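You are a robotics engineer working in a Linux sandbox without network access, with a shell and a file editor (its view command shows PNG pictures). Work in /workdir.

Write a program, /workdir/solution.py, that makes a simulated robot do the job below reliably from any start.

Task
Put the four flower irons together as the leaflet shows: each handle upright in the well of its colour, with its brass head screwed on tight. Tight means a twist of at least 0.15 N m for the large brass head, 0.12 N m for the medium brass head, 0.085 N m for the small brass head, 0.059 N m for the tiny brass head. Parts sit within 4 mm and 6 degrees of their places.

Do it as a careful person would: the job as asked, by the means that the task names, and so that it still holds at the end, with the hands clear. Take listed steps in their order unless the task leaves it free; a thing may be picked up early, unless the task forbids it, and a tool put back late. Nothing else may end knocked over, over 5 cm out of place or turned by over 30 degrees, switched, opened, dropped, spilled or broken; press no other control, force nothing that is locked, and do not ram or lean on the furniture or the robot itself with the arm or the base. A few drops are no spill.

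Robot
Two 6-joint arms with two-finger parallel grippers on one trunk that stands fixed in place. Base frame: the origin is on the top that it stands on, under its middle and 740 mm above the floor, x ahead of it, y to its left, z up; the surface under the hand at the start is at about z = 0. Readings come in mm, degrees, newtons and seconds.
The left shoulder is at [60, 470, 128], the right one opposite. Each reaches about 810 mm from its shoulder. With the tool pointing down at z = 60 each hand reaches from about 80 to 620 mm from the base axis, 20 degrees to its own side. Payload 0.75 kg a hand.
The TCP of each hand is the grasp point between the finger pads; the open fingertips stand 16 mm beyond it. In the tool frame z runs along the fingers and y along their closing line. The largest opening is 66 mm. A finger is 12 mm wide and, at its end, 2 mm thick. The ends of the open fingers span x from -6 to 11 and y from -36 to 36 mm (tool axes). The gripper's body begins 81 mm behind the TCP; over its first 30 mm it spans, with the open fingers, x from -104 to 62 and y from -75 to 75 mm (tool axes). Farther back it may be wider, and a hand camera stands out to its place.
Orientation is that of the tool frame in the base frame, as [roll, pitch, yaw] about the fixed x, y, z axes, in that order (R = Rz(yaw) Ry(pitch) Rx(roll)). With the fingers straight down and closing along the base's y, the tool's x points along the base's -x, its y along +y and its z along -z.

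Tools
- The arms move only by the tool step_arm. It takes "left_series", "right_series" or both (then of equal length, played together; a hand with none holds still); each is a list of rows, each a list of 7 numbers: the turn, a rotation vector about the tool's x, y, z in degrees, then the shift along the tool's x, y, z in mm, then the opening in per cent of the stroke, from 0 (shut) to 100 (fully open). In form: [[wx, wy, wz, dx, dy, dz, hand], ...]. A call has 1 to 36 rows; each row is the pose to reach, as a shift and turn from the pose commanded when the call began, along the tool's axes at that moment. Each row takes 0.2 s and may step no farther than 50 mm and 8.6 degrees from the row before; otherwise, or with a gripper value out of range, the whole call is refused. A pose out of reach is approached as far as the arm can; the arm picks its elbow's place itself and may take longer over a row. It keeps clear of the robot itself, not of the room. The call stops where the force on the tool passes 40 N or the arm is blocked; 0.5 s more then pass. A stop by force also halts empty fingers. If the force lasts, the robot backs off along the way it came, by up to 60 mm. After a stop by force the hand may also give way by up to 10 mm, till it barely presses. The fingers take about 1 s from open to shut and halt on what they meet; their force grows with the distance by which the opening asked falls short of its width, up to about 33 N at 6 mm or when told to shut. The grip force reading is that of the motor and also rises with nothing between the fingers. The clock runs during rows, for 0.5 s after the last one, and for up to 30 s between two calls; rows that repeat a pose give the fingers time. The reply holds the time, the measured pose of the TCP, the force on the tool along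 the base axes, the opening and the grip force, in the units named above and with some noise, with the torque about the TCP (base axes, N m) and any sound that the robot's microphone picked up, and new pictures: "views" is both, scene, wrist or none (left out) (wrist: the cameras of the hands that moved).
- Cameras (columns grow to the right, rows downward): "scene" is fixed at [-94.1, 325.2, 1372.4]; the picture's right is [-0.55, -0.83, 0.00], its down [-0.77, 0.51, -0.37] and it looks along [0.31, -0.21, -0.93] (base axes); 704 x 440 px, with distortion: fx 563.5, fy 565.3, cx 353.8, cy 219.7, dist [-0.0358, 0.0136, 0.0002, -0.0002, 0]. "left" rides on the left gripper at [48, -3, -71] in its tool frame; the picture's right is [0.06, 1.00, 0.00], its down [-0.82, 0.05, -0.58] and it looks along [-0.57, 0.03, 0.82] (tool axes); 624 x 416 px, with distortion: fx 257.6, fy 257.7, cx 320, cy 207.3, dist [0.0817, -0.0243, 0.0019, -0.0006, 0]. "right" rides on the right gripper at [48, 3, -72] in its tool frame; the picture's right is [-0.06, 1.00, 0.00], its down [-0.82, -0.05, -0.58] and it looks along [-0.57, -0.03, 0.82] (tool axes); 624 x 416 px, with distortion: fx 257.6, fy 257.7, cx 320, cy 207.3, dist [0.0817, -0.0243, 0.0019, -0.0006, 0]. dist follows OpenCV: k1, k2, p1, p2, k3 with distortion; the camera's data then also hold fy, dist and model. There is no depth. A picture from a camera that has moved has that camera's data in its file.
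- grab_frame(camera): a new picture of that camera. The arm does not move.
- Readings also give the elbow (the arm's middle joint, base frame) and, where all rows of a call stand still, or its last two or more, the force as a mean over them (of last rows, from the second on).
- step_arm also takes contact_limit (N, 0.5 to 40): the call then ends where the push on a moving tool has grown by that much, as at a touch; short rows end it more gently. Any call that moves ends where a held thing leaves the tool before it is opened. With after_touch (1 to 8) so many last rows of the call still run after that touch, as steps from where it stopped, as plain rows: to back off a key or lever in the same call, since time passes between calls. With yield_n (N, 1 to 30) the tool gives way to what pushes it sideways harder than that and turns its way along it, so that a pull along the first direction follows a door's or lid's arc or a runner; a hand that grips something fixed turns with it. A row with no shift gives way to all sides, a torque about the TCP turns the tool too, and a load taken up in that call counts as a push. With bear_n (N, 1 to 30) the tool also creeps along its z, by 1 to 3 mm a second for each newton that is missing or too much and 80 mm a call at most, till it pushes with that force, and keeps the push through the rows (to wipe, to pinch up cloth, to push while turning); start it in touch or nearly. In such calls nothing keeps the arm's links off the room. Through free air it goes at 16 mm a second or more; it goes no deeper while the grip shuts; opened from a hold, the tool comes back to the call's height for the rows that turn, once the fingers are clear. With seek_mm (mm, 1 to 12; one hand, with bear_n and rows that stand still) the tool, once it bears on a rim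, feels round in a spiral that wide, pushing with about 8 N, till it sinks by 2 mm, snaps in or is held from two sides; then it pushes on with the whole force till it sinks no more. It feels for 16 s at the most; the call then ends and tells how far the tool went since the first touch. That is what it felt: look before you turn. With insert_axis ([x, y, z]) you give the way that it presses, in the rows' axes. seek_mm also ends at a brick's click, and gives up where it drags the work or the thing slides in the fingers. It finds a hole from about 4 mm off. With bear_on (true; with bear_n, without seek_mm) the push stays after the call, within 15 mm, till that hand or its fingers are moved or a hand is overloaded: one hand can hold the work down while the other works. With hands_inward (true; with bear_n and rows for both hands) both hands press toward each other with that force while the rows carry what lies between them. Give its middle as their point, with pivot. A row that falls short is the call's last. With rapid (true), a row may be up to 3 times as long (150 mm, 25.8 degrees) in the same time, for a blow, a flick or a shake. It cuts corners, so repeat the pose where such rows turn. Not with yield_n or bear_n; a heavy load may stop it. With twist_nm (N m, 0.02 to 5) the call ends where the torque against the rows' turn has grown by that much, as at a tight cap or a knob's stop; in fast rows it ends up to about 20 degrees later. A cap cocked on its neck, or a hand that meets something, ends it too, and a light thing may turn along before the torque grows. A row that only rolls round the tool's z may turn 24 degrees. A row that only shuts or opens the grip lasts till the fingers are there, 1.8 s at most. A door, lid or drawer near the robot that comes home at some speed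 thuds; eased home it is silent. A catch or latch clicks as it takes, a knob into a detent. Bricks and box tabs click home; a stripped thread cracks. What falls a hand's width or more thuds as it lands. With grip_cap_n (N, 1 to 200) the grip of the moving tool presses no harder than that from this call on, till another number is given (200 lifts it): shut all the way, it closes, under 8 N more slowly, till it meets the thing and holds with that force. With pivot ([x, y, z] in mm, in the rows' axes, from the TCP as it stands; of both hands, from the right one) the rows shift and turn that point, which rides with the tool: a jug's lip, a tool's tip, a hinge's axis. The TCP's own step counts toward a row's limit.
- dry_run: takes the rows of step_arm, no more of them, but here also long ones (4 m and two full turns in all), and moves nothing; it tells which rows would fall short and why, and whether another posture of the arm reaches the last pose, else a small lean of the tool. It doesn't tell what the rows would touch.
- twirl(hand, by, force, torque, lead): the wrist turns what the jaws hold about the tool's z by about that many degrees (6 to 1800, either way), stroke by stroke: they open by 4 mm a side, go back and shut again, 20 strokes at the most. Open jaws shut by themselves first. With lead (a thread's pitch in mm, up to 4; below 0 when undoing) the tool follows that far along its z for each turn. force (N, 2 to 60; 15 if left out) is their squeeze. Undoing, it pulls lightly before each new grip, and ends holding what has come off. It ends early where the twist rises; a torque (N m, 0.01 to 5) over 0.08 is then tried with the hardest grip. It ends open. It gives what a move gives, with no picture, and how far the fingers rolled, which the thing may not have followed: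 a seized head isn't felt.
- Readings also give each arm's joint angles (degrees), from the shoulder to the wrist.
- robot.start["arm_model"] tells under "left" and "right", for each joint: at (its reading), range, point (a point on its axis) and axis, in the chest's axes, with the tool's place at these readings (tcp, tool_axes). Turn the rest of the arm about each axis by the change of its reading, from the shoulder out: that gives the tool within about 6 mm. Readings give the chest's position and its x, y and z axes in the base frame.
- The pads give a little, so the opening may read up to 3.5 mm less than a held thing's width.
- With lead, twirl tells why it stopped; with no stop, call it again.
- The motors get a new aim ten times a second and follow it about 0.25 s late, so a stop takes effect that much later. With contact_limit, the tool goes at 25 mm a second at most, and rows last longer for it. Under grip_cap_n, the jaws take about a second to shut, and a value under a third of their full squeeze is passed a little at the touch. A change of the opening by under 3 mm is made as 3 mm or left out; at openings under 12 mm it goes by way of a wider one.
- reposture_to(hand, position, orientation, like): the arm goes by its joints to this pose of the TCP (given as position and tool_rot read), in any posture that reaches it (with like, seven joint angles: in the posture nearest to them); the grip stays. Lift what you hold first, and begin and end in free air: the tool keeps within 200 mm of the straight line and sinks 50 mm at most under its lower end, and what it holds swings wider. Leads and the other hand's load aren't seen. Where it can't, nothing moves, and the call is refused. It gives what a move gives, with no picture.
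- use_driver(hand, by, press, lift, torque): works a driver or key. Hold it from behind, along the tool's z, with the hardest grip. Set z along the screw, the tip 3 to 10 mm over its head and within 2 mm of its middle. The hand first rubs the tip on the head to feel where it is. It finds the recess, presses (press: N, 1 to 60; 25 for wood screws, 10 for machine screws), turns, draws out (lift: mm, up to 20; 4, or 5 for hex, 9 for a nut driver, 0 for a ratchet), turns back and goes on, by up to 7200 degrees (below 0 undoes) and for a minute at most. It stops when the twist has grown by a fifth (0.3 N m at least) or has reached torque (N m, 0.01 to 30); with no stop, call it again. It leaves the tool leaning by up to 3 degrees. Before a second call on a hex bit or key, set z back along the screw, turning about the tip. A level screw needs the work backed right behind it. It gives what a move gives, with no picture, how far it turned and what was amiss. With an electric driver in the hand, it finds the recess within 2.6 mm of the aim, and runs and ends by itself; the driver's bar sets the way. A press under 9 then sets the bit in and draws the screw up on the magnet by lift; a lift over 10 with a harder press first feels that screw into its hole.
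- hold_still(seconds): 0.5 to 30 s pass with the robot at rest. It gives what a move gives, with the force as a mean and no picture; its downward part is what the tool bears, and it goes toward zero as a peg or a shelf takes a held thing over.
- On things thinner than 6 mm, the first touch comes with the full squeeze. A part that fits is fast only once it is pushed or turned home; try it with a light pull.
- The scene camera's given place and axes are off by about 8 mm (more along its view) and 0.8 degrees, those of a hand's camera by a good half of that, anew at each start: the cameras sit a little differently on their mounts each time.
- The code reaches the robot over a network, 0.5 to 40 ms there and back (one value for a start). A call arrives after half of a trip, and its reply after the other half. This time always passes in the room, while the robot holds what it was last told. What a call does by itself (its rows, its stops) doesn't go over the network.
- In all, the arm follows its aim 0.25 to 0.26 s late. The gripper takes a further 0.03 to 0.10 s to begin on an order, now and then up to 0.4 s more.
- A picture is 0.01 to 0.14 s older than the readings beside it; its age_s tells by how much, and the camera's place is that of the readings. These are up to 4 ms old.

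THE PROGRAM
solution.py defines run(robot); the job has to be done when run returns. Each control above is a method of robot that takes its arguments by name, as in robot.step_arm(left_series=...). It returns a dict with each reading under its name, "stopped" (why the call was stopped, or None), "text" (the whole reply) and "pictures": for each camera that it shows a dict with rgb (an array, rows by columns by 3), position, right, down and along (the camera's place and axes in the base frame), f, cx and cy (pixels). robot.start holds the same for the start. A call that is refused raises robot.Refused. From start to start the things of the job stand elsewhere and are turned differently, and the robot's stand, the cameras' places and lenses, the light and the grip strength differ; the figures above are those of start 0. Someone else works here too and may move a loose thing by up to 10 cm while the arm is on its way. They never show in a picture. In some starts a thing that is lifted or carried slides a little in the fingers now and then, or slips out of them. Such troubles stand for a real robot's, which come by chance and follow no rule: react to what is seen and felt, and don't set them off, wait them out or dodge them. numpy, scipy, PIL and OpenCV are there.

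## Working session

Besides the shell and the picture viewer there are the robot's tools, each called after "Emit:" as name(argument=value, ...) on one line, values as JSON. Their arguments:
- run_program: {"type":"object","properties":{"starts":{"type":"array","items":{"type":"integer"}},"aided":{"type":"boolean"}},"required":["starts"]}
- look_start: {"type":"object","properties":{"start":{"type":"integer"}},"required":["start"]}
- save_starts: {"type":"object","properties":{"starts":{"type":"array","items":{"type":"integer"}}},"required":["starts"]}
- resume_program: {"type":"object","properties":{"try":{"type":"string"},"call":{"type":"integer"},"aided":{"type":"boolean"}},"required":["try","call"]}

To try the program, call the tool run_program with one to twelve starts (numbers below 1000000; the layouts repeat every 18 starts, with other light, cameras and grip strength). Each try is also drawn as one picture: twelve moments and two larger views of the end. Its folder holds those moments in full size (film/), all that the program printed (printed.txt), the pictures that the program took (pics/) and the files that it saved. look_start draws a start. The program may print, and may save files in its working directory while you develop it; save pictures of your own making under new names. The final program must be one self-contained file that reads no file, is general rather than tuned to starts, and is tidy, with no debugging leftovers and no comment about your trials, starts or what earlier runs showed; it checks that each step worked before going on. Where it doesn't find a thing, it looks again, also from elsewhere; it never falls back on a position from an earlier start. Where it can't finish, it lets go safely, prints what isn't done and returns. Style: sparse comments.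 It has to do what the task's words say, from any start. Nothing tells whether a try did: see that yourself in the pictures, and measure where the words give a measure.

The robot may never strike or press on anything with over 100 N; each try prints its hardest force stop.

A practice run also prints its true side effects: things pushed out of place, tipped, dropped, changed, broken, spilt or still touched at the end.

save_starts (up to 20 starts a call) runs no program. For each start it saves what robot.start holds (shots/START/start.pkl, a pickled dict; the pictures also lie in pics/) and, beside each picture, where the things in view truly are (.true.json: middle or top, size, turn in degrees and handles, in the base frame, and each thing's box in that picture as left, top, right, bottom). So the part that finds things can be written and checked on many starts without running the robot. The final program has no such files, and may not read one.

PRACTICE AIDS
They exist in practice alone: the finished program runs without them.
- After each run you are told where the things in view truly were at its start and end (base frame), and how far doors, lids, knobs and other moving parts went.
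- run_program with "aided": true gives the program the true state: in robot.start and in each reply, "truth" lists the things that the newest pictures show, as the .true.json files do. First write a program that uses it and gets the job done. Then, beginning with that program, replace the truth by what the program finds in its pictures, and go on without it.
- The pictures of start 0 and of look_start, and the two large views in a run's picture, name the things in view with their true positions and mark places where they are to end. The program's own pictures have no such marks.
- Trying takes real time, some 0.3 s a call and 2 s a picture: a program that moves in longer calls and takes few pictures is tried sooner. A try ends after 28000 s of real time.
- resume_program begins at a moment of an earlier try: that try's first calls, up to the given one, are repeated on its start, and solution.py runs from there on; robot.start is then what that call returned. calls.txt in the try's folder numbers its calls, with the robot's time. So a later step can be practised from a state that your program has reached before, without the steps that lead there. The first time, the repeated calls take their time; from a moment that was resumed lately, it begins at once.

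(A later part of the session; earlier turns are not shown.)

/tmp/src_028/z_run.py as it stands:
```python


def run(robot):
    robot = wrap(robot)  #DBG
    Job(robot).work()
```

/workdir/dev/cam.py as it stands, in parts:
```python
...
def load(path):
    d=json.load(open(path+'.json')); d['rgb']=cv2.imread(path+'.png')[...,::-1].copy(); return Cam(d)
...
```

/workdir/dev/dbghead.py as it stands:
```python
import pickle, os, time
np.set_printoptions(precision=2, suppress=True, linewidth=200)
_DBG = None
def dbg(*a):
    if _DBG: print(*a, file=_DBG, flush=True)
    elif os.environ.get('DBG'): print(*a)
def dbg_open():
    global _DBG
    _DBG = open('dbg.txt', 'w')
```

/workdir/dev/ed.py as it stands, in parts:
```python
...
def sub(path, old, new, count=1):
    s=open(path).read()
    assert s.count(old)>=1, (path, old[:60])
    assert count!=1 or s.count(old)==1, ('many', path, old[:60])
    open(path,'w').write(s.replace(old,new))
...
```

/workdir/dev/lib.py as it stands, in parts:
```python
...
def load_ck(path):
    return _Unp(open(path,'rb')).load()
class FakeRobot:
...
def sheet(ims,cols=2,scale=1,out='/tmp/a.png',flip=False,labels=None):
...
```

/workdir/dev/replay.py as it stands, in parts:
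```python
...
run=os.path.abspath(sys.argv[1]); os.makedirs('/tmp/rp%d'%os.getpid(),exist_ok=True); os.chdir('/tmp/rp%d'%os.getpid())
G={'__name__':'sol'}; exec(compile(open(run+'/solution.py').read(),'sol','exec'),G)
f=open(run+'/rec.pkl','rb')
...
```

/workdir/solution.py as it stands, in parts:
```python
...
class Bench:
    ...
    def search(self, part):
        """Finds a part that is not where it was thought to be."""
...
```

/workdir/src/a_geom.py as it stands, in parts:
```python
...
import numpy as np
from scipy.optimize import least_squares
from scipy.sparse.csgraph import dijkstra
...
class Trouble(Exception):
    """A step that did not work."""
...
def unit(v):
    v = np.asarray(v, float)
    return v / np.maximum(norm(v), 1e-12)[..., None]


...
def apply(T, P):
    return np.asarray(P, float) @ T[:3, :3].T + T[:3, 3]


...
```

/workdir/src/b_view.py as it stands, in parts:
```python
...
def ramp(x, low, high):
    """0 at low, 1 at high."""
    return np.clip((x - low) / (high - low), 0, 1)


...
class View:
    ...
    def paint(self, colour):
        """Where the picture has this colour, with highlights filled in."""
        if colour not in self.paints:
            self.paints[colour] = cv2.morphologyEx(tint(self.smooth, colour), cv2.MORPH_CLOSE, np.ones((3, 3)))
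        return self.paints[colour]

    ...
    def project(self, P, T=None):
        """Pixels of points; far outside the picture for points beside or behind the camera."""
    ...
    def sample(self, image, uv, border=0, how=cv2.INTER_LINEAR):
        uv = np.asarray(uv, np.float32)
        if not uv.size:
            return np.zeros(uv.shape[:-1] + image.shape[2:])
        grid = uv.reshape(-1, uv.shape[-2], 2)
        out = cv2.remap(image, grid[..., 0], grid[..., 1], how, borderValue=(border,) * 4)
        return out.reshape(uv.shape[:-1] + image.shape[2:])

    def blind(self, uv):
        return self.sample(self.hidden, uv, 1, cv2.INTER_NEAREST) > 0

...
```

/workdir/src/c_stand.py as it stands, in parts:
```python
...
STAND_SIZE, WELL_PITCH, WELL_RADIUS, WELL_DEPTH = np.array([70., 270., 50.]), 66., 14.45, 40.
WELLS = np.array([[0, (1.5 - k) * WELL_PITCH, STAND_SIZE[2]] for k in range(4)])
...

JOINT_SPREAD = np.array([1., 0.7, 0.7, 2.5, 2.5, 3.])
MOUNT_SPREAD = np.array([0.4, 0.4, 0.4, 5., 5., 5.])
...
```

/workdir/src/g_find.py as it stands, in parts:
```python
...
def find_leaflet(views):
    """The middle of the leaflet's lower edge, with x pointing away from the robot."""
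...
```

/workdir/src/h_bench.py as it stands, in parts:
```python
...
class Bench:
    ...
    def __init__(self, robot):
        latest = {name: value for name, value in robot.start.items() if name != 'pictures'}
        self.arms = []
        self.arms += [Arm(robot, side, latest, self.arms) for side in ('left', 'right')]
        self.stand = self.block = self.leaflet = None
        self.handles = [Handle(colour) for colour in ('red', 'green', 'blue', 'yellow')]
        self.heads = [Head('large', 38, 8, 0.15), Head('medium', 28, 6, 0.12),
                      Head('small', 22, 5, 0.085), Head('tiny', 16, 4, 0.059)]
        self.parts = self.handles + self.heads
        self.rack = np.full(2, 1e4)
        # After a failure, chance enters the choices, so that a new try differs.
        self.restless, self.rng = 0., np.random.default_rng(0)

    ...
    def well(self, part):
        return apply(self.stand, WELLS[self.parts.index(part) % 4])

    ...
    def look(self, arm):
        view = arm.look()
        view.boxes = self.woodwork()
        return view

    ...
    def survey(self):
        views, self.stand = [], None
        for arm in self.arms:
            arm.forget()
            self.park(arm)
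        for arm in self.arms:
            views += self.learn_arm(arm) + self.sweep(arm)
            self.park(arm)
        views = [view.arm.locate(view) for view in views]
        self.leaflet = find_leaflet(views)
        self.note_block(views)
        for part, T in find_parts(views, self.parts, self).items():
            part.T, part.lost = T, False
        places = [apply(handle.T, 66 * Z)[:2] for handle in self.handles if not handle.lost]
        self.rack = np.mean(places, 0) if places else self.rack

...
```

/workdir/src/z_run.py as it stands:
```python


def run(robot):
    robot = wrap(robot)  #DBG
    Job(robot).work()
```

```bash
cd /workdir; grep -n '^#' runs/039_start308/dbg.txt | cut -c1-220 | sed -n 1,140p
```

```text
140:# boxed in? small head 11.903676396971814 True 10.865327281753554
141:# STALE small head [-23.34 -24.18   0.  ]
142:# pick small head left cost 3.4 axis [-0.98 -0.    0.17] tool z [ 0.14 -0.05 -0.99] 35.0
148:# moved True [ 0.  0.  0. -0. -0. -0.]
150:# search small head [212.78  -5.73  10.57]
161:#   candidate 0.82 3
169:#   verify small head [234.89  20.89   3.38] [ 0.16 -0.99 -0.02] shares 0.91 0.97 apart [-2.84  1.78 -6.15] skew 0.6 TRUE off [ 6.  2. -5.] at [234.0, -10.0, 8.0] tilt 83
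171:# pick small head left cost 11.3 axis [-0.98  0.    0.17] tool z [ 0.4   0.01 -0.92] 21.0
187:# TROUBLE the small head has slipped out of the fingers 
189:# search small head [236.97  21.57  20.  ]
200:#   candidate 0.66 3
207:#   verify small head [242.52 -18.24   4.85] [ 0.29 -0.87 -0.39] shares 0.90 0.84 apart [ 5.49 -0.85  1.84] skew 0.0 TRUE off [ 18.   4. -15.] at [233.0, -48.0, 8.0] tilt 83
209:# boxed in? small head None False None
210:# pick red handle left cost 1.3 axis [-0.97 -0.   -0.26] tool z [-0.27 -0.01 -0.96] 42.8
231:# hover cost 1.4 tool z [-0.74 -0.62 -0.25]
268:# confirm red handle (array([-1.05,  2.21, -0.45]), np.float64(1.0938834145460985))
269:# pick large head right cost 0.7 axis [-0.98  0.    0.17] tool z [ 0.02 -0.01 -1.  ] 60.0
286:# steady red handle left cost 1.1317970569660658 tool z [-0.74 -0.62 -0.26]
294:# hover cost 1.1 tool z [-0.63  0.76 -0.18]
315:#   gauge [ 3.42 -3.73 12.72] bore [286.98  69.13 139.71] clues 3 res 0.6 tilt 2.4 TRUE [ 3.1  -3.73 10.29] tilts 2 1
329:#      pecked [ 0.23  3.38 -3.26]
332:#      rise 0.1 F [ 1.   2.3 -9.2] lift 1.2 holder 0.0
334:#      rise 0.4 F [  2.    1.6 -11.8] lift 2.5 holder 0.0
350:# confirm large head (array([ 0.07,  1.9 , -0.6 ]), np.float64(4.423424566775199))
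351:# tighten large head left cost 0.8500935837736864 tool z [ 0. -0. -1.]
352:# steady red handle right cost 1.5169523259681053 tool z [-0.74  0.62 -0.26]
399:#    stroke idle 0.031 twist 0.000 w 37.4 [287.73  72.25 220.17] 
428:#    stroke idle 0.044 twist 0.000 w 37.1 [288.89  66.58 220.18] 
455:#    stroke idle 0.050 twist 0.000 w 37.4 [286.69  69.77 221.03] 
483:#      checked 0.3075508864150104
485:#    stroke idle 0.051 twist 0.308 w 37.4 [288.97  68.99 221.09] TRUE head [284.0, 69.0, 182.0] -47.0 1 handle [283.0, 69.0, 76.0] 145.0 1
510:#    leans [-0.64 -0.92 -0.  ] [-0.84 -0.26 -0.  ] ['left', 'left']
525:# lean red handle [-0.74 -0.59  0.  ] TRUE off [ 5. -1.  3.] at [283.0, 69.0, 182.0] tilt 0
526:# pick green handle left cost 1.2 axis [-0.97 -0.   -0.26] tool z [-0.26 -0.01 -0.97] 42.8
551:# hover cost 2.4 tool z [ 0.91 -0.33 -0.25]
590:# confirm green handle (array([-0.08, -1.52,  0.18]), np.float64(0.12047286562426177))
591:# STALE medium head [-16.52  56.61   0.  ]
592:# pick medium head right cost 0.5 axis [-0.95  0.    0.31] tool z [ 0.03  0.18 -0.98] 50.0
599:# moved True [0. 0. 0. 0. 0. 0.]
601:# search medium head [ 360.71 -279.25   13.76]
612:#   candidate 0.81 3
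619:#   verify medium head [ 381.31 -335.45   11.1 ] [-0.38  0.91 -0.16] shares 0.98 1.00 apart [5.   2.69 2.91] skew 1.0 TRUE off [13.  1. -4.] at [357.0, -310.0, 10.0] tilt 81
621:# pick medium head right cost 0.4 axis [-0.95  0.    0.31] tool z [-0.07  0.15 -0.99] 50.0
637:# steady green handle left cost 1.7164782329288526 tool z [ 0.91  0.33 -0.26]
647:# hover cost 1.3 tool z [-0.33  0.89 -0.31]
673:#   gauge [-2.15 -4.93 11.81] bore [290.01   2.84 142.56] clues 3 res 0.5 tilt 2.0 TRUE [-2.61 -5.46 11.28] tilts 2 0
688:#      pecked [-1.27  1.59 -6.66]
691:#      rise 0.4 F [ 1.   2.  -9.2] lift 3.0 holder 0.0
693:#      rise 0.2 F [  1.5   3.2 -11.3] lift 6.6 holder 0.0
711:# confirm medium head (array([ 0.79,  2.09, -1.24]), np.float64(2.6425351987565047))
712:# tighten medium head left cost 2.0036341990750515 tool z [-0.  0. -1.]
713:# steady green handle right cost 1.3343464876915738 tool z [-0.74  0.62 -0.26]
759:#    stroke idle 0.041 twist 0.000 w 26.9 [286.14   6.31 218.83] 
786:#    stroke idle 0.046 twist 0.000 w 26.2 [287.54   1.94 215.39] 
813:#    stroke idle 0.040 twist 0.000 w 24.8 [284.15   6.11 215.87] 
841:#      checked 0.27052838933782364
843:#    stroke idle 0.040 twist 0.271 w 24.5 [288.6    5.18 215.33] TRUE head [284.0, 5.0, 186.0] -66.0 1 handle [283.0, 4.0, 85.0] -91.0 1
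871:#    leans [-2.57 -1.27 -0.  ] [-0.55 -1.22 -0.  ] ['left', 'right']
886:# lean green handle [-1.56 -1.25  0.  ] TRUE off [ 5. -0.  3.] at [282.0, 2.0, 177.0] tilt 0
887:# STALE blue handle [62.8  -6.16  0.  ]
888:# pick blue handle left cost 1.8 axis [-0.87 -0.   -0.5 ] tool z [-0.46 -0.23 -0.86] 42.8
895:# moved True [ 0.  0.  0. -0. -0.  0.]
897:# search blue handle [267.17 158.83  22.47]
912:#   candidate 0.78 3
923:#   verify blue handle [204.92 164.17  21.93] [ 1.    0.04 -0.  ] shares 1.00 0.84 apart [-1.25  1.09 -0.75] skew 1.1 TRUE off [ 6. -1. -0.] at [265.0, 168.0, 22.0] tilt 90
925:# pick blue handle left cost 1.5 axis [-0.87 -0.   -0.5 ] tool z [-0.49 -0.14 -0.86] 42.8
946:# hover cost 1.5 tool z [ 0.88  0.03 -0.48]
977:# confirm blue handle (array([ 0.16,  0.36, -0.46]), np.float64(0.33485660175478166))
978:# TROUBLE the small head cannot be reached 
981:# search small head [239.01 -18.84   9.1 ]
992:#   candidate 0.74 3
999:#   verify small head [240.86 -18.83   8.18] [ 0.29 -0.88 -0.38] shares 0.89 1.00 apart [ 2.98 -0.36  1.55] skew 0.3 TRUE off [ 16.   3. -11.] at [233.0, -48.0, 8.0] tilt 83
1001:# pick small head left cost 10.5 axis [-0.98 -0.    0.17] tool z [ 0.4  -0.02 -0.92] 21.0
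1022:# lay down small head [476.76 329.31  26.19]
1032:# pick small head left cost 1.5 axis [-0.98  0.    0.17] tool z [ 0.04 -0.   -1.  ] 44.0
1052:# steady blue handle right cost 2.3207821829461626 tool z [ 0.    0.97 -0.26]
1062:# hover cost 2.1 tool z [ 0.98 -0.07 -0.17]
1090:#   gauge [-3.96 -0.32 21.67] bore [290.79 -62.67 132.67] clues 3 res 3.0 tilt 0.8 TRUE [-3.53  1.88 14.25] tilts 1 0
1113:#   gauge [-0.47  2.29  9.23] bore [291.73 -64.5  133.1 ] clues 3 res 1.6 tilt 0.7 TRUE [0.48 2.08 2.25] tilts 1 0
1131:#      pecked [ 3.09 -2.01 -2.09]
1134:#      rise 0.5 F [ 0.4 -1.4 -7.2] lift 0.6 holder 0.0
1136:#      rise 0.6 F [ 0.3 -2.  -9.6] lift 1.0 holder 0.0
1138:#      rise 0.5 F [  0.5   1.  -13.6] lift 2.3 holder 0.0
1154:# confirm small head (array([ 2.89, -1.27, -2.26]), np.float64(3.3251881322749175))
1155:# tighten small head right cost 1.5519345630998782 tool z [-0. -0. -1.]
1156:# steady blue handle left cost 3.0243885394319032 tool z [ 0.91 -0.33 -0.26]
1198:#    stroke idle 0.054 twist 0.000 w 20.6 [291.54 -65.62 214.2 ] 
1227:#    stroke idle 0.052 twist 0.000 w 20.6 [291.61 -63.81 211.63] 
1254:#    stroke idle 0.054 twist 0.000 w 20.6 [291.32 -64.79 212.22] 
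1280:#      checked 0.2166059721893977
1282:#    stroke idle 0.057 twist 0.217 w 20.6 [293.83 -62.89 213.14] TRUE head [287.0, -62.0, 174.0] -140.0 1 handle [284.0, -63.0, 76.0] -67.0 1
1318:#    leans [ 4.27  0.47 -0.  ] [ 4.48  1.07 -0.  ] ['right', 'right']
1340:# lean blue handle [4.37 0.77 0.  ] TRUE off [ 8. -0.  3.] at [286.0, -62.0, 174.0] tilt 1
1341:# steady blue handle right cost 1.6202147277518057 tool z [-0.74  0.62 -0.26]
1358:#    tipping [-1.71 -3.76 -0.  ] TRUE off [ 5. -2.  3.] at [283.0, -65.0, 174.0] tilt 1
1369:#    tipping [ 0.26 -1.45 -0.  ] TRUE off [ 5. -2.  3.] at [285.0, -63.0, 174.0] tilt 1
1391:#    leans [ 0.27 -0.48 -0.  ] [ 0.49 -0.28 -0.  ] ['right', 'right']
1406:# lean blue handle [ 0.38 -0.38  0.  ] TRUE off [ 7. -1.  3.] at [283.0, -63.0, 174.0] tilt 0
1407:# STALE yellow handle [  5.55 -74.43   0.  ]
1408:# pick yellow handle left cost 0.5 axis [-0.87 -0.   -0.5 ] tool z [-0.44 -0.23 -0.87] 42.8
1415:# moved True [ 0.  0.  0.  0. -0.  0.]
1417:# search yellow handle [207.62 209.26  23.11]
1428:#   candidate 0.67 3
1440:#   verify yellow handle [201.23 284.86  18.86] [1.   0.04 0.06] shares 1.00 0.64 apart [-0.27 -2.13 -1.88] skew 0.2 TRUE off [ 6. -1.  1.] at [261.0, 288.0, 22.0] tilt 90
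1442:# pick yellow handle left cost 0.4 axis [-0.87 -0.   -0.5 ] tool z [-0.5  -0.02 -0.86] 42.8
1467:# hover cost 2.1 tool z [ 0.86 -0.15 -0.49]
1500:# confirm yellow handle (array([ 0.79,  0.91, -0.52]), np.float64(0.6414446888003218))
1501:# STALE tiny head [-70.66 -37.9    0.  ]
1502:# pick tiny head right cost 1.0 axis [-0.91  0.    0.42] tool z [ 0.46 -0.78 -0.42] 38.0
1509:# moved True [0. 0. 0. 0. 0. 0.]
1511:# search tiny head [ 135.91 -371.36   74.29]
1521:#   candidate 0.56 3
1529:#   verify tiny head [ 204.65 -332.14   72.78] [ 0.08 -0.08 -0.99] shares 0.96 0.98 apart [-3.36  3.62  0.16] skew 0.4 TRUE off [ 9. -2. -1.] at [198.0, -333.0, 45.0] tilt 0
1531:# pick tiny head right cost 0.9 axis [ 0.21 -0.    0.98] tool z [-0.09  0.11 -0.99] 38.0
1547:# steady yellow handle left cost 2.466842190879901 tool z [ 0.91 -0.33 -0.26]
1555:# hover cost 0.6 tool z [ 0.05  0.21 -0.98]
1577:#   gauge [ 0.24  1.21 14.82] bore [ 290.78 -129.12  140.58] clues 3 res 0.4 tilt 0.2 TRUE [ 0.13  0.07 14.25] tilts 0 0
1592:#      pecked [ 2.13  1.51 -5.92]
1595:#      rise 0.0 F [ -0.6  -2.9 -13.8] lift 6.7 holder 0.0
1618:# confirm tiny head (array([ 1.27,  1.45, -2.82]), np.float64(1.240609030421351))
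1619:# tighten tiny head right cost 1.324571432514516 tool z [-0. -0. -1.]
1620:# steady yellow handle left cost 2.466842190879901 tool z [ 0.91 -0.33 -0.26]
1663:#    stroke idle 0.034 twist 0.000 w 14.3 [ 290.54 -133.81  210.15] 
1685:#      checked 0.02002546144231126
1698:#    stroke idle 0.053 twist 0.000 w 14.3 [ 291.55 -133.24  211.54] 
1725:#    stroke idle 0.060 twist 0.000 w 14.3 [ 289.14 -135.1   209.3 ] 
1751:#      checked 0.15340941483024476
1753:#    stroke idle 0.060 twist 0.153 w 14.3 [ 292.05 -133.73  209.72] TRUE head [284.0, -133.0, 171.0] -131.0 1 handle [284.0, -130.0, 76.0] -88.0 1
1778:#    leans [ 1.23 -3.76 -0.  ] [ 1.31 -3.31 -0.  ] ['right', 'right']
1793:# lean yellow handle [ 1.27 -3.53  0.  ] TRUE off [ 7. -1.  3.] at [284.0, -132.0, 171.0] tilt 1
1794:# steady yellow handle right cost 1.2584032613347778 tool z [-0.48  0.84 -0.26]
1820:# TROUBLE the tiny head is not on its handle 
1825:# search tiny head [ 291.22 -127.76  200.18]
1832:#   verify tiny head [ 292.08 -118.39  194.19] [ 0.03  0.13 -0.99] shares 0.97 0.97 apart [ 4.98  7.64 -4.06] skew 0.5 TRUE off [10. 15. -6.] at [283.0, -129.0, 171.0] tilt 0
1852:#    leans [ 0.36  0.27 -0.  ] [ 0.04  0.06 -0.  ] ['right', 'right']
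1867:# lean yellow handle [0.2  0.16 0.  ] TRUE off [ 7. -0.  3.] at [283.0, -129.0, 171.0] tilt 0
1886:#    leans [-1.07 -0.86 -0.  ] [-0.83 -0.31 -0.  ] ['left', 'left']
1901:# lean red handle [-0.95 -0.58  0.  ] TRUE off [ 4. -1.  3.] at [283.0, 69.0, 182.0] tilt 0
1921:#    leans [-2.56 -1.47 -0.  ] [-3.08 -1.54 -0.  ] ['left', 'left']
1936:# lean green handle [-2.82 -1.5   0.  ] TRUE off [ 4. -1.  3.] at [282.0, 2.0, 177.0] tilt 0
```

```bash
cd /workdir; ls shots | head -50; ls shots/0 shots/0/pics 2>/dev/null; cat dev/pics.py; cat dev/ed.py
```

```text
0
1
10
11
12
13
14
15
16
17
2
3
4
5
6
7
8
9
shots/0:
pics
start.pkl

shots/0/pics:
000_left.json
000_left.png
000_left.true.json
000_right.json
000_right.png
000_right.true.json
000_scene.json
000_scene.png
000_scene.true.json
exec(open('/workdir/dev/lib.py').read())
import sys
# usage: pics.py cols scale run:call,call ...
ims=[];lab=[]
for a in sys.argv[3:]:
    run,calls=a.split(':'); calls=[int(c) for c in calls.split(',')]; got={}
    with open(glob.glob('/workdir/runs/'+run+'*')[0]+'/rec.pkl','rb') as f:
        while len(got)<len(calls):
            try: n,name,kw,r=pickle.load(f)
            except EOFError: break
            if n in calls and name=='grab_frame': got[n]=np.asarray(r['pictures'][kw['camera']]['rgb'])[...,:3]
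    for c in calls:
        if c in got: ims.append(got[c]); lab.append('%s %d'%(run,c))
sheet(ims,int(sys.argv[1]),float(sys.argv[2]),labels=lab)
import re
def sub(path, old, new, count=1):
    s=open(path).read()
    assert s.count(old)>=1, (path, old[:60])
    assert count!=1 or s.count(old)==1, ('many', path, old[:60])
    open(path,'w').write(s.replace(old,new))
def between(path, start, end, new):
    s=open(path).read(); i=s.index(start); j=s.index(end,i+1) if end else len(s)
    open(path,'w').write(s[:i]+new+s[j:])
```

```bash
cd /workdir; cat dev/lib.py; grep -n 'picture' runs/039_start308/dbg.txt | head -12; python3 dev/pics.py 2 1 039_start308:$(grep 'picture' runs/039_start308/dbg.txt | head -4 | sed 's/.*call \([0-9]*\).*/\1/' | paste -sd,)
```

```text
import glob, os

for _f in ['/workdir/src/a_geom.py','/workdir/dev/dbghead.py']+sorted(glob.glob('/workdir/src/[b-y]_*.py')):
    exec(compile(open(_f).read(),_f,'exec'))
exec(compile(open('/workdir/dev/dbgtail.py').read(),'dbgtail','exec'))
def records(run):
    out=[]
    with open(run+'/rec.pkl','rb') as f:
        while True:
            try: out.append(pickle.load(f))
            except EOFError: return out
def load_ck(path):
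    return _Unp(open(path,'rb')).load()
class FakeRobot:
    def grab_frame(self,camera): return self.reply
def views_of(run, arms):
    """calibrated views of a recorded run: {call: (view, arm side, width, true tool, q)}"""
    out={}; fr=FakeRobot()
    for n,name,kw,r in records(run):
        if name=='grab_frame':
            if kw['camera']=='scene': out[n]=View(r['pictures']['scene']); continue
            a=arms[kw['camera']=='right']; a.robot=fr; fr.reply=r; v=a.look(); v.side=a.side; v.width=a.width; v.tools=[b.T for b in arms]; v.truth={t['name']:t for t in r.get('truth',[]) or []}; out[n]=v
        elif 'left_position' in r: arms[0].latest.update(r)
    return out
def sheet(ims,cols=2,scale=1,out='/tmp/a.png',flip=False,labels=None):
    o=[]
    for k,im in enumerate(ims):
        im=np.ascontiguousarray(im[::-1,::-1] if flip else im).astype(np.uint8)
        if im.ndim==2: im=np.dstack([im]*3)
        im=cv2.resize(im,None,fx=scale,fy=scale,interpolation=cv2.INTER_CUBIC if scale>1 else cv2.INTER_AREA)
        if labels: cv2.putText(im,str(labels[k]),(3,13),0,.45,(255,255,0),1)
        o.append(im)
    h=max(i.shape[0] for i in o); w=max(i.shape[1] for i in o)
    W=np.zeros((h*((len(o)+cols-1)//cols),w*cols,3),np.uint8)
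    for k,i in enumerate(o): W[h*(k//cols):h*(k//cols)+i.shape[0],w*(k%cols):w*(k%cols)+i.shape[1]]=i
    cv2.imwrite(out,W[...,::-1])
def overlay(v,items,scale=2,crop=None):
    im=cv2.resize(v.rgb,None,fx=scale,fy=scale,interpolation=cv2.INTER_CUBIC); pts=[]
    for part,T in items:
        P,_,_=part.outline(apply(inv(T),v.eye)); uv=v.project(apply(T,np.r_[P,[[0,0,part.profile[-1,0]]]])); pts.append(uv)
        for p in uv: cv2.circle(im,tuple(np.round(((p+.5)*scale-.5)*8).astype(int)),8,(0,255,255),-1,cv2.LINE_AA,3)
    if crop:
        pts=np.concatenate(pts); pts=pts[pts[:,0]>-900]; c=(pts.min(0)+pts.max(0))/2*scale
        im=cv2.getRectSubPix(im,crop,tuple(np.round(c).astype(float)))
    return im
def moved_view(v, T):
    import copy
    w = copy.copy(v); w.T = T @ v.T; return w
def survey_of(run):
    """(arms, views in order with .arm/.motors/.truth, scene view, truth)"""
    rec=records(run); st=rec[0][3]
    class R: start=st
    latest=dict(st); latest.pop('pictures'); arms=[Arm(R,s,latest,[]) for s in('left','right')]
    V=views_of(run,arms); truth={}
    for n,name,kw,r in rec:
        for t in r.get('truth',[]) or []: truth[t['name']]=t
    return arms,[v for v in V.values() if hasattr(v,'arm')],[v for v in V.values() if not hasattr(v,'arm')],truth
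SURVEYS=sorted(glob.glob('/workdir/runs/02[45]_start*'),key=lambda d:int(d.split('start')[1]))
def dataset(run):
    arms,V,sc,truth=survey_of(run); D=pickle.load(open(run+'/data.pkl','rb'))
    for a,c in zip(arms,D['cal']): a.offsets,a.mount_error,a.sightings=c
    for v in V: v.arm.locate(v)
    return arms,V,D
HEADS = {'large': Head('large', 38, 8, .15), 'medium': Head('medium', 28, 6, .12), 'small': Head('small', 22, 5, .085), 'tiny': Head('tiny', 16, 4, .059)}
def dataset(run):
    arms,V,sc,truth=survey_of(run); D=pickle.load(open(run+'/data.pkl','rb'))
    for a,c in zip(arms,D['cal']): a.offsets,a.mount_error,a.sightings=c
    for v in V: v.arm.locate(v)
    for a in arms: a.gain=white_balance([v for v in V if v.arm is a],D['stand'])
    for v in V: v.arm.locate(v)
    return arms,V,D
class Refused(Exception): pass
4:   [call 4 picture {'camera': 'left'}]
8:   [call 6 picture {'camera': 'left'}]
12:   [call 8 picture {'camera': 'left'}]
16:   [call 10 picture {'camera': 'left'}]
20:   [call 12 picture {'camera': 'left'}]
24:   [call 14 picture {'camera': 'left'}]
28:   [call 16 picture {'camera': 'left'}]
32:   [call 18 picture {'camera': 'left'}]
36:   [call 20 picture {'camera': 'left'}]
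38:   [call 22 picture {'camera': 'left'}]
40:   [call 24 picture {'camera': 'left'}]
42:   [call 26 picture {'camera': 'left'}]
```

View /tmp/a.png

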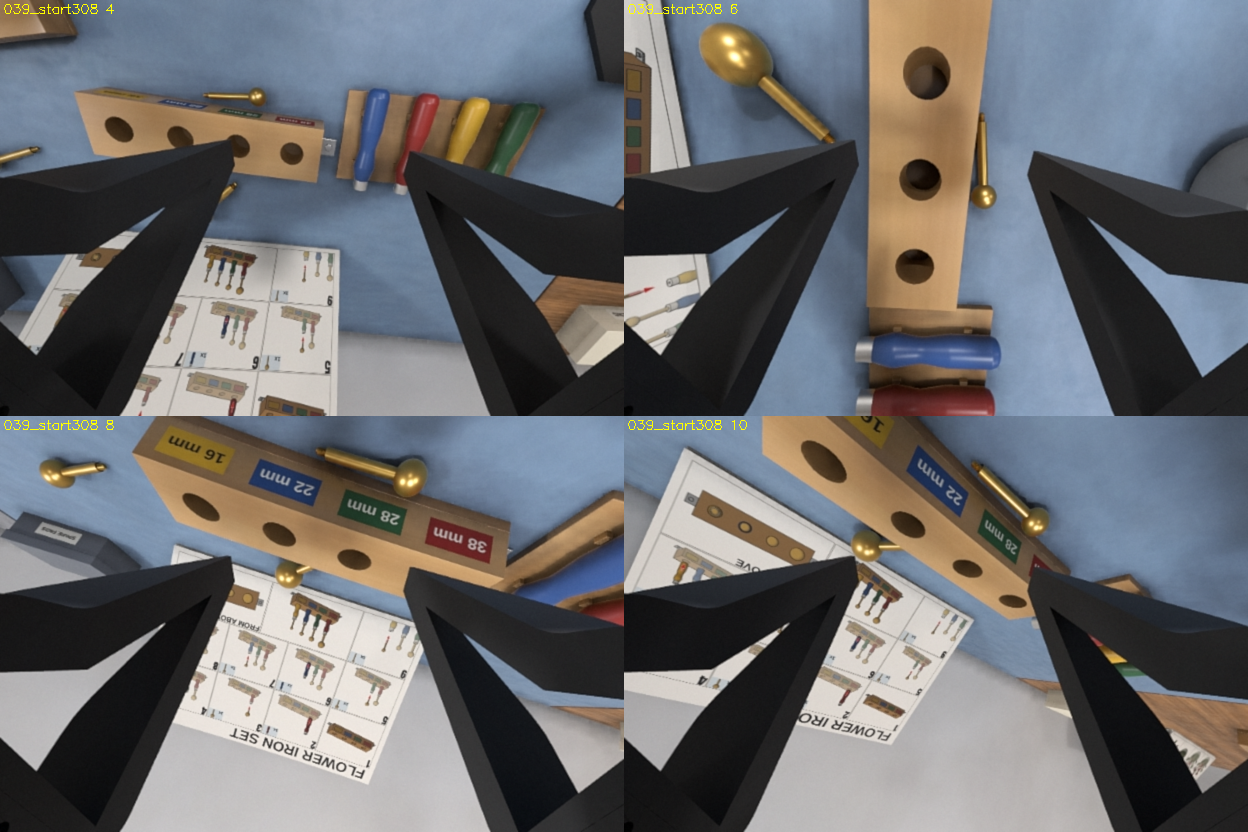

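```bash
cd /workdir; export OMP_NUM_THREADS=1; ls runs | tr '\n' ' '; ls runs/038_start210 | head -8; cat > /tmp/lab.py <<'E'
exec(open('/workdir/dev/lib.py').read())
import re
ims=[];labs=[]
for run in sorted(glob.glob('/workdir/runs/03[38]_start*')):
    cks=sorted(glob.glob(run+'/ck_step_*.pkl'),key=lambda p:int(re.findall(r'(\d+)\.pkl',p)[0]))
    job,n,truth=load_ck(cks[0])
    fr=FakeRobot(); V=[]
    with open(run+'/rec.pkl','rb') as f:
        while True:
            k,name,kw,r=pickle.load(f)
            if k>n: break
            if name=='grab_frame':
                a=job.arms[kw['camera']=='right']; a.robot=fr; fr.reply=r; V.append(a.look())
            elif 'left_position' in r: job.arms[0].latest.update(r)
    y,z=np.meshgrid(np.arange(135,-135,-1.),np.arange(50,0,-1.))
    P=apply(job.stand,np.stack([np.full(y.shape,-35.),y,z],-1))
    c=apply(job.stand,[-35,0,25])
    V=sorted(V,key=lambda v:unit(v.eye-c)[0]-0.3*v.blind(v.project(P)).mean()*-1)
    print(run,[round(float(unit(v.eye-c)[0]),2) for v in V[:8]])
    for v in V[:3]:
        ims.append(np.clip(v.sample(v.smooth,v.project(P)),0,255)); labs.append('')
sheet(ims,3,1.3)
E
python3 /tmp/lab.py
```

```text
002_start0 003_start0 004_start0 004_start2 005_start0 006_start0 007_start0 008_start0 009_start0 010_start0 011_start0 012_start0 013_start0 014_start0 015_start0 016_start0 017_start0 018_start0 019_start0 020_start0 021_start0 022_start0 023_start18 023_start19 023_start20 024_start18 024_start19 024_start20 024_start21 024_start22 024_start23 024_start24 024_start25 024_start26 025_start27 025_start28 025_start29 025_start30 025_start31 025_start32 025_start33 025_start34 025_start35 026_start0 027_start0 028_start19 028_start20 028_start21 028_start22 028_start23 028_start24 029_start19 029_start20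 029_start21 029_start24 029_start25 029_start26 030_start27 030_start28 030_start29 030_start30 030_start31 030_start32 031_start27 032_start33 032_start34 032_start35 032_start36 032_start37 032_start40 032_start41 033_start101 033_start102 033_start103 033_start104 033_start105 033_start106 033_start107 033_start40 034_start102 035_start102 036_start101 037_start27 038_start208 038_start209 038_start210 038_start211 038_start212 038_start213 038_start214 038_start215 038_start216 038_start217 039_start210 039_start308 039_start309 039_start310 039_start311 039_start312 calls.txt
ck_over_102.pkl
ck_over_176.pkl
ck_over_208.pkl
ck_over_412.pkl
ck_over_564.pkl
ck_over_718.pkl
ck_step_126.pkl
/workdir/runs/033_start101 [-0.64, -0.52, -0.5, -0.36, -0.32, -0.34, -0.35, -0.33]
/workdir/runs/033_start102 [-0.63, -0.51, -0.54, -0.48, -0.36, -0.33, -0.33, -0.36]
/workdir/runs/033_start103 [-0.73, -0.54, -0.52, -0.51, -0.35, -0.36, -0.34, -0.3]
/workdir/runs/033_start104 [-0.61, -0.64, -0.51, -0.38, -0.2, -0.19, -0.25, -0.22]
/workdir/runs/033_start105 [-0.62, -0.52, -0.45, -0.36, -0.14, -0.08, -0.04, -0.11]
/workdir/runs/033_start106 [-0.68, -0.64, -0.53, -0.51, -0.61, -0.21, -0.25, -0.18]
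/workdir/runs/033_start107 [-0.73, -0.71, -0.7, -0.63, -0.55, -0.49, -0.53, -0.59]
/workdir/runs/033_start40 [-0.63, -0.53, -0.52, -0.31, -0.33, -0.34, -0.3, -0.31]
/workdir/runs/038_start208 [-0.63, -0.65, -0.66, -0.54, -0.33, -0.29, -0.32, -0.34]
/workdir/runs/038_start209 [-0.53, -0.52, -0.62, -0.49, -0.34, -0.32, -0.34, -0.32]
/workdir/runs/038_start210 [-0.63, -0.6, -0.52, -0.6, -0.36, -0.32, -0.06, -0.34]
/workdir/runs/038_start211 [-0.73, -0.54, -0.52, -0.5, -0.36, -0.35, -0.33, -0.31]
/workdir/runs/038_start212 [-0.73, -0.62, -0.65, -0.38, -0.23, -0.27, -0.19, -0.24]
/workdir/runs/038_start213 [-0.61, -0.51, -0.45, -0.35, -0.13, -0.06, -0.03, -0.11]
/workdir/runs/038_start214 [-0.7, -0.71, -0.5, -0.43, -0.3, -0.23, -0.25, -0.19]
/workdir/runs/038_start215 [-0.62, -0.62, -0.52, -0.52, -0.34, -0.32, -0.33, -0.31]
/workdir/runs/038_start216 [-0.62, -0.65, -0.54, -0.52, -0.36, -0.34, -0.34, -0.32]
/workdir/runs/038_start217 [-0.63, -0.5, -0.48, -0.49, -0.33, -0.57, -0.32, -0.32]
```

View /tmp/a.png

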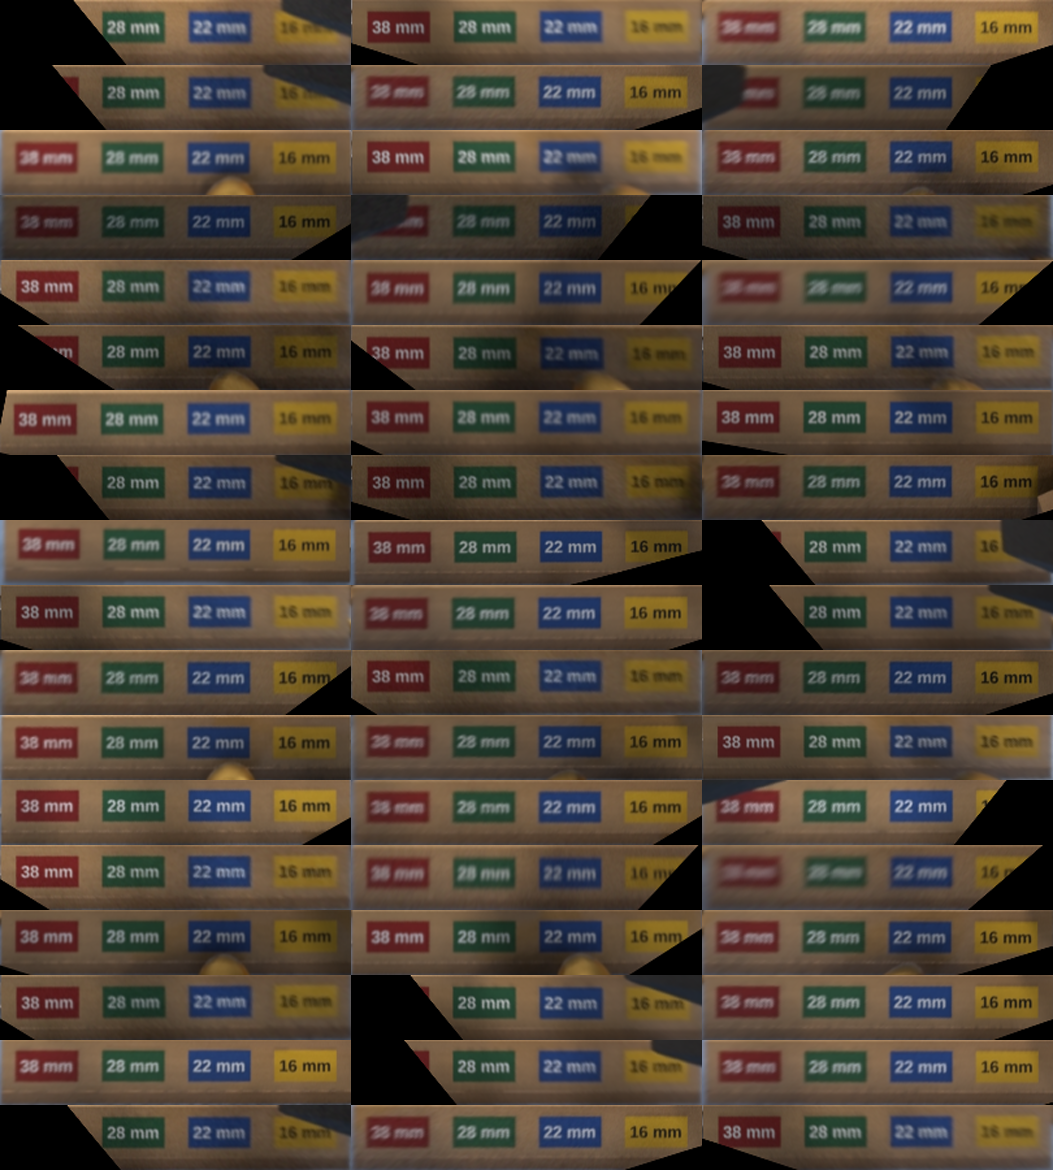

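```bash
cd /workdir; export OMP_NUM_THREADS=1; python3 - <<'E'
import sys; sys.path.insert(0,'dev')
from ed import *
sub('src/a_geom.py','from scipy.optimize import least_squares','from scipy.optimize import least_squares, linear_sum_assignment')
sub('src/c_stand.py','''JOINT_SPREAD =''','''def read_labels(views, stand, colours):
    """The wells in the order of these colours, by the labels on the stand's near side."""
    label = [[-STAND_SIZE[0] / 2, y, z] for y in range(-20, 21, 8) for z in (-29, -13)]
    P, votes = apply(stand, WELLS[:, None] + label), 0
    for view in views:
        uv = view.project(P)
        weight = ramp(unit(P - view.eye) @ stand[:3, 0], 0.2, 0.5) * ~view.blind(uv)
        votes += np.array([(weight * view.sample(view.paint(colour), uv)).mean(1) for colour in colours])
    rows, order = linear_sum_assignment(votes, maximize=True)
    dbg('labels', order, votes[rows, order], np.sort(votes, 1)[:, -2])  #DBG
    if (votes[rows, order] > 0.3).sum() < 3:
        raise Trouble('the labels on the stand were not seen')
    return WELLS[order]


JOINT_SPREAD =''')
sub('src/h_bench.py','''        return apply(self.stand, WELLS[self.parts.index(part) % 4])''','''        return apply(self.stand, self.wells[self.parts.index(part) % 4])''')
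sub('src/h_bench.py','''        self.stand = self.block = self.leaflet = None''','''        self.stand = self.wells = self.block = self.leaflet = None''')
sub('src/h_bench.py','''        self.leaflet = find_leaflet(views)
''','''        self.wells = read_labels(views, self.stand, [handle.colour for handle in self.handles])
        self.leaflet = find_leaflet(views)
''')
E
cat > /tmp/lab.py <<'E'
exec(open('/workdir/dev/lib.py').read())
import re
for run in sorted(glob.glob('/workdir/runs/03[0238]_start*')+glob.glob('/workdir/runs/039_start*')+glob.glob('/workdir/runs/029_start*')):
    cks=sorted(glob.glob(run+'/ck_step_*.pkl'),key=lambda p:int(re.findall(r'(\d+)\.pkl',p)[0]))
    if not cks: continue
    job,n,truth=load_ck(cks[0])
    fr=FakeRobot(); V=[]
    with open(run+'/rec.pkl','rb') as f:
        while True:
            try: k,name,kw,r=pickle.load(f)
            except EOFError: break
            if k>n: break
            if name=='grab_frame':
                a=job.arms[kw['camera']=='right']; a.robot=fr; fr.reply=r; V.append(a.look())
            elif 'left_position' in r: job.arms[0].latest.update(r)
    print(run[-12:],len(V),end=' ',flush=True)
    try: read_labels(V[:28],job.stand,['red','green','blue','yellow'])
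    except Trouble as e: print(e)
E
DBG=1 python3 /tmp/lab.py
```

```text
/029_start19 32 labels [0 1 2 3] [2.48 4.09 4.49 2.82] [0. 0. 0. 0.]
/029_start20 28 labels [0 1 2 3] [2.45 3.42 4.02 2.51] [0. 0. 0. 0.]
/029_start21 28 labels [0 1 2 3] [2.98 3.58 3.92 2.96] [0. 0. 0. 0.]
/029_start24 32 labels [0 1 2 3] [2.7  3.29 3.56 3.06] [0. 0. 0. 0.]
/029_start25 28 labels [0 1 2 3] [1.42 3.25 3.17 2.11] [0. 0. 0. 0.]
/029_start26 28 labels [0 1 2 3] [2.26 3.81 3.68 2.18] [0. 0. 0. 0.]
/030_start27 28 labels [0 1 2 3] [2.88 3.53 3.76 3.04] [0. 0. 0. 0.]
/030_start28 28 labels [0 1 2 3] [3.17 4.04 3.92 2.95] [0. 0. 0. 0.]
/030_start29 28 labels [0 1 2 3] [2.84 3.82 4.2  3.02] [0. 0. 0. 0.]
/030_start30 28 labels [0 1 2 3] [2.76 4.22 4.86 3.14] [0. 0. 0. 0.]
/030_start31 28 labels [0 1 2 3] [3.78 4.82 4.56 3.85] [0. 0. 0. 0.]
/030_start32 28 labels [0 1 2 3] [2.8  3.3  3.93 3.1 ] [0. 0. 0. 0.]
/032_start33 28 labels [0 1 2 3] [2.85 3.28 3.6  2.2 ] [0. 0. 0. 0.]
/032_start34 28 labels [0 1 2 3] [2.67 4.16 3.76 1.64] [0. 0. 0. 0.]
/032_start35 28 labels [0 1 2 3] [2.68 4.04 4.21 3.34] [0. 0. 0. 0.]
/032_start36 28 labels [0 1 2 3] [2.95 4.04 4.21 3.31] [0. 0. 0. 0.]
/032_start37 32 labels [0 1 2 3] [2.74 4.37 4.57 3.11] [0. 0. 0. 0.]
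/032_start41 28 labels [0 1 2 3] [2.83 3.51 3.28 2.96] [0. 0. 0. 0.]
033_start101 28 labels [0 1 2 3] [2.4  3.46 3.65 2.76] [0. 0. 0. 0.]
033_start102 28 labels [0 1 2 3] [1.66 4.22 4.32 2.07] [0. 0. 0. 0.]
033_start103 28 labels [0 1 2 3] [3.92 4.81 4.71 3.65] [0. 0. 0. 0.]
033_start104 28 labels [0 1 2 3] [2.45 3.23 3.58 2.09] [0. 0. 0. 0.]
033_start105 28 labels [0 1 2 3] [2.68 3.21 3.68 2.56] [0. 0. 0. 0.]
033_start106 28 labels [0 1 2 3] [3.43 4.88 4.79 3.78] [0. 0. 0. 0.]
033_start107 57 labels [0 1 2 3] [4.65 4.97 5.45 4.55] [0. 0. 0. 0.]
/033_start40 28 labels [0 1 2 3] [2.45 3.76 4.03 2.69] [0. 0. 0. 0.]
038_start208 28 labels [0 1 2 3] [3.74 4.37 4.52 3.17] [0. 0. 0. 0.]
038_start209 28 labels [0 1 2 3] [3.21 4.39 4.34 2.76] [0. 0. 0. 0.]
038_start210 28 labels [0 1 2 3] [3.51 4.58 4.75 4.16] [0. 0. 0. 0.]
038_start211 28 labels [0 1 2 3] [4.05 5.17 4.82 3.62] [0. 0. 0. 0.]
038_start212 28 labels [0 1 2 3] [3.23 3.95 3.83 2.55] [0. 0. 0. 0.]
038_start213 28 labels [0 1 2 3] [2.62 3.14 3.65 2.34] [0. 0. 0. 0.]
038_start214 28 labels [0 1 2 3] [2.89 4.03 3.88 3.29] [0. 0. 0. 0.]
038_start215 28 labels [0 1 2 3] [2.94 4.67 4.91 3.64] [0. 0. 0. 0.]
038_start216 28 labels [0 1 2 3] [3.68 4.32 4.49 3.89] [0. 0. 0. 0.]
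038_start217 32 labels [0 1 2 3] [2.3  3.92 4.48 2.54] [0. 0. 0. 0.]
```

```bash
cd /workdir; cat > dev/final.py <<'E'
import glob, re
files = ['src/a_geom.py'] + sorted(glob.glob('src/[b-y]_*.py')) + ['src/z_run.py']
text = ''.join(open(f).read() for f in files)
text = '\n'.join(l.rstrip() for l in text.split('\n') if not l.rstrip().endswith('#DBG'))
text = re.sub(r'\n{2,}(?=# -{8,})', '\n\n\n', text)
text = re.sub(r'\n{4,}', '\n\n\n', text)
assert not re.search(r'dbg|checkpoint|wrap\(|truth|true_', text)
compile(text, 'solution.py', 'exec')
open('solution.py', 'w').write(text)
E
python3 dev/final.py; wc solution.py; awk 'length>120{print FILENAME": "FNR": "length}' solution.py; python3 - <<'E'
import re,ast,collections
s=open('/workdir/solution.py').read(); t=ast.parse(s)
names=set()
for n in ast.walk(t):
    if isinstance(n,(ast.FunctionDef,ast.ClassDef)): names.add(n.name)
    if isinstance(n,ast.Name) and isinstance(n.ctx,ast.Store): names.add(n.id)
    if isinstance(n,ast.Attribute) and isinstance(n.ctx,ast.Store): names.add(n.attr)
    if isinstance(n,ast.arg): names.add(n.arg)
    if isinstance(n,ast.alias): names.add(n.name.split('.')[-1])
print([n for n in sorted(names) if len(re.findall(r'\b'+n+r'\b',s))<2])
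# locals stored but never loaded
for f in ast.walk(t):
    if isinstance(f,ast.FunctionDef):
        st={n.id for n in ast.walk(f) if isinstance(n,ast.Name) and isinstance(n.ctx,ast.Store)}|{a.arg for a in f.args.args}
        ld={n.id for n in ast.walk(f) if isinstance(n,ast.Name) and isinstance(n.ctx,ast.Load)}
        if st-ld-{'_','self'}: print(f.name,st-ld-{'_','self'})
E
python3 -m pyflakes solution.py 2>&1 | head; python3 -m pycodestyle --version 2>&1 | head -1
```

```text
 2087 12377 96186 solution.py
solution.py: 969: 123
solution.py: 1017: 121
solution.py: 1040: 127
solution.py: 1210: 122
solution.py: 1625: 124
solution.py: 1629: 123
solution.py: 1772: 124
['numpy', 'run']
plain_top {'u', 'v'}
search {'score'}
place_handle {'butt'}
python3.13: No module named pyflakes
python3.13: No module named pycodestyle
```

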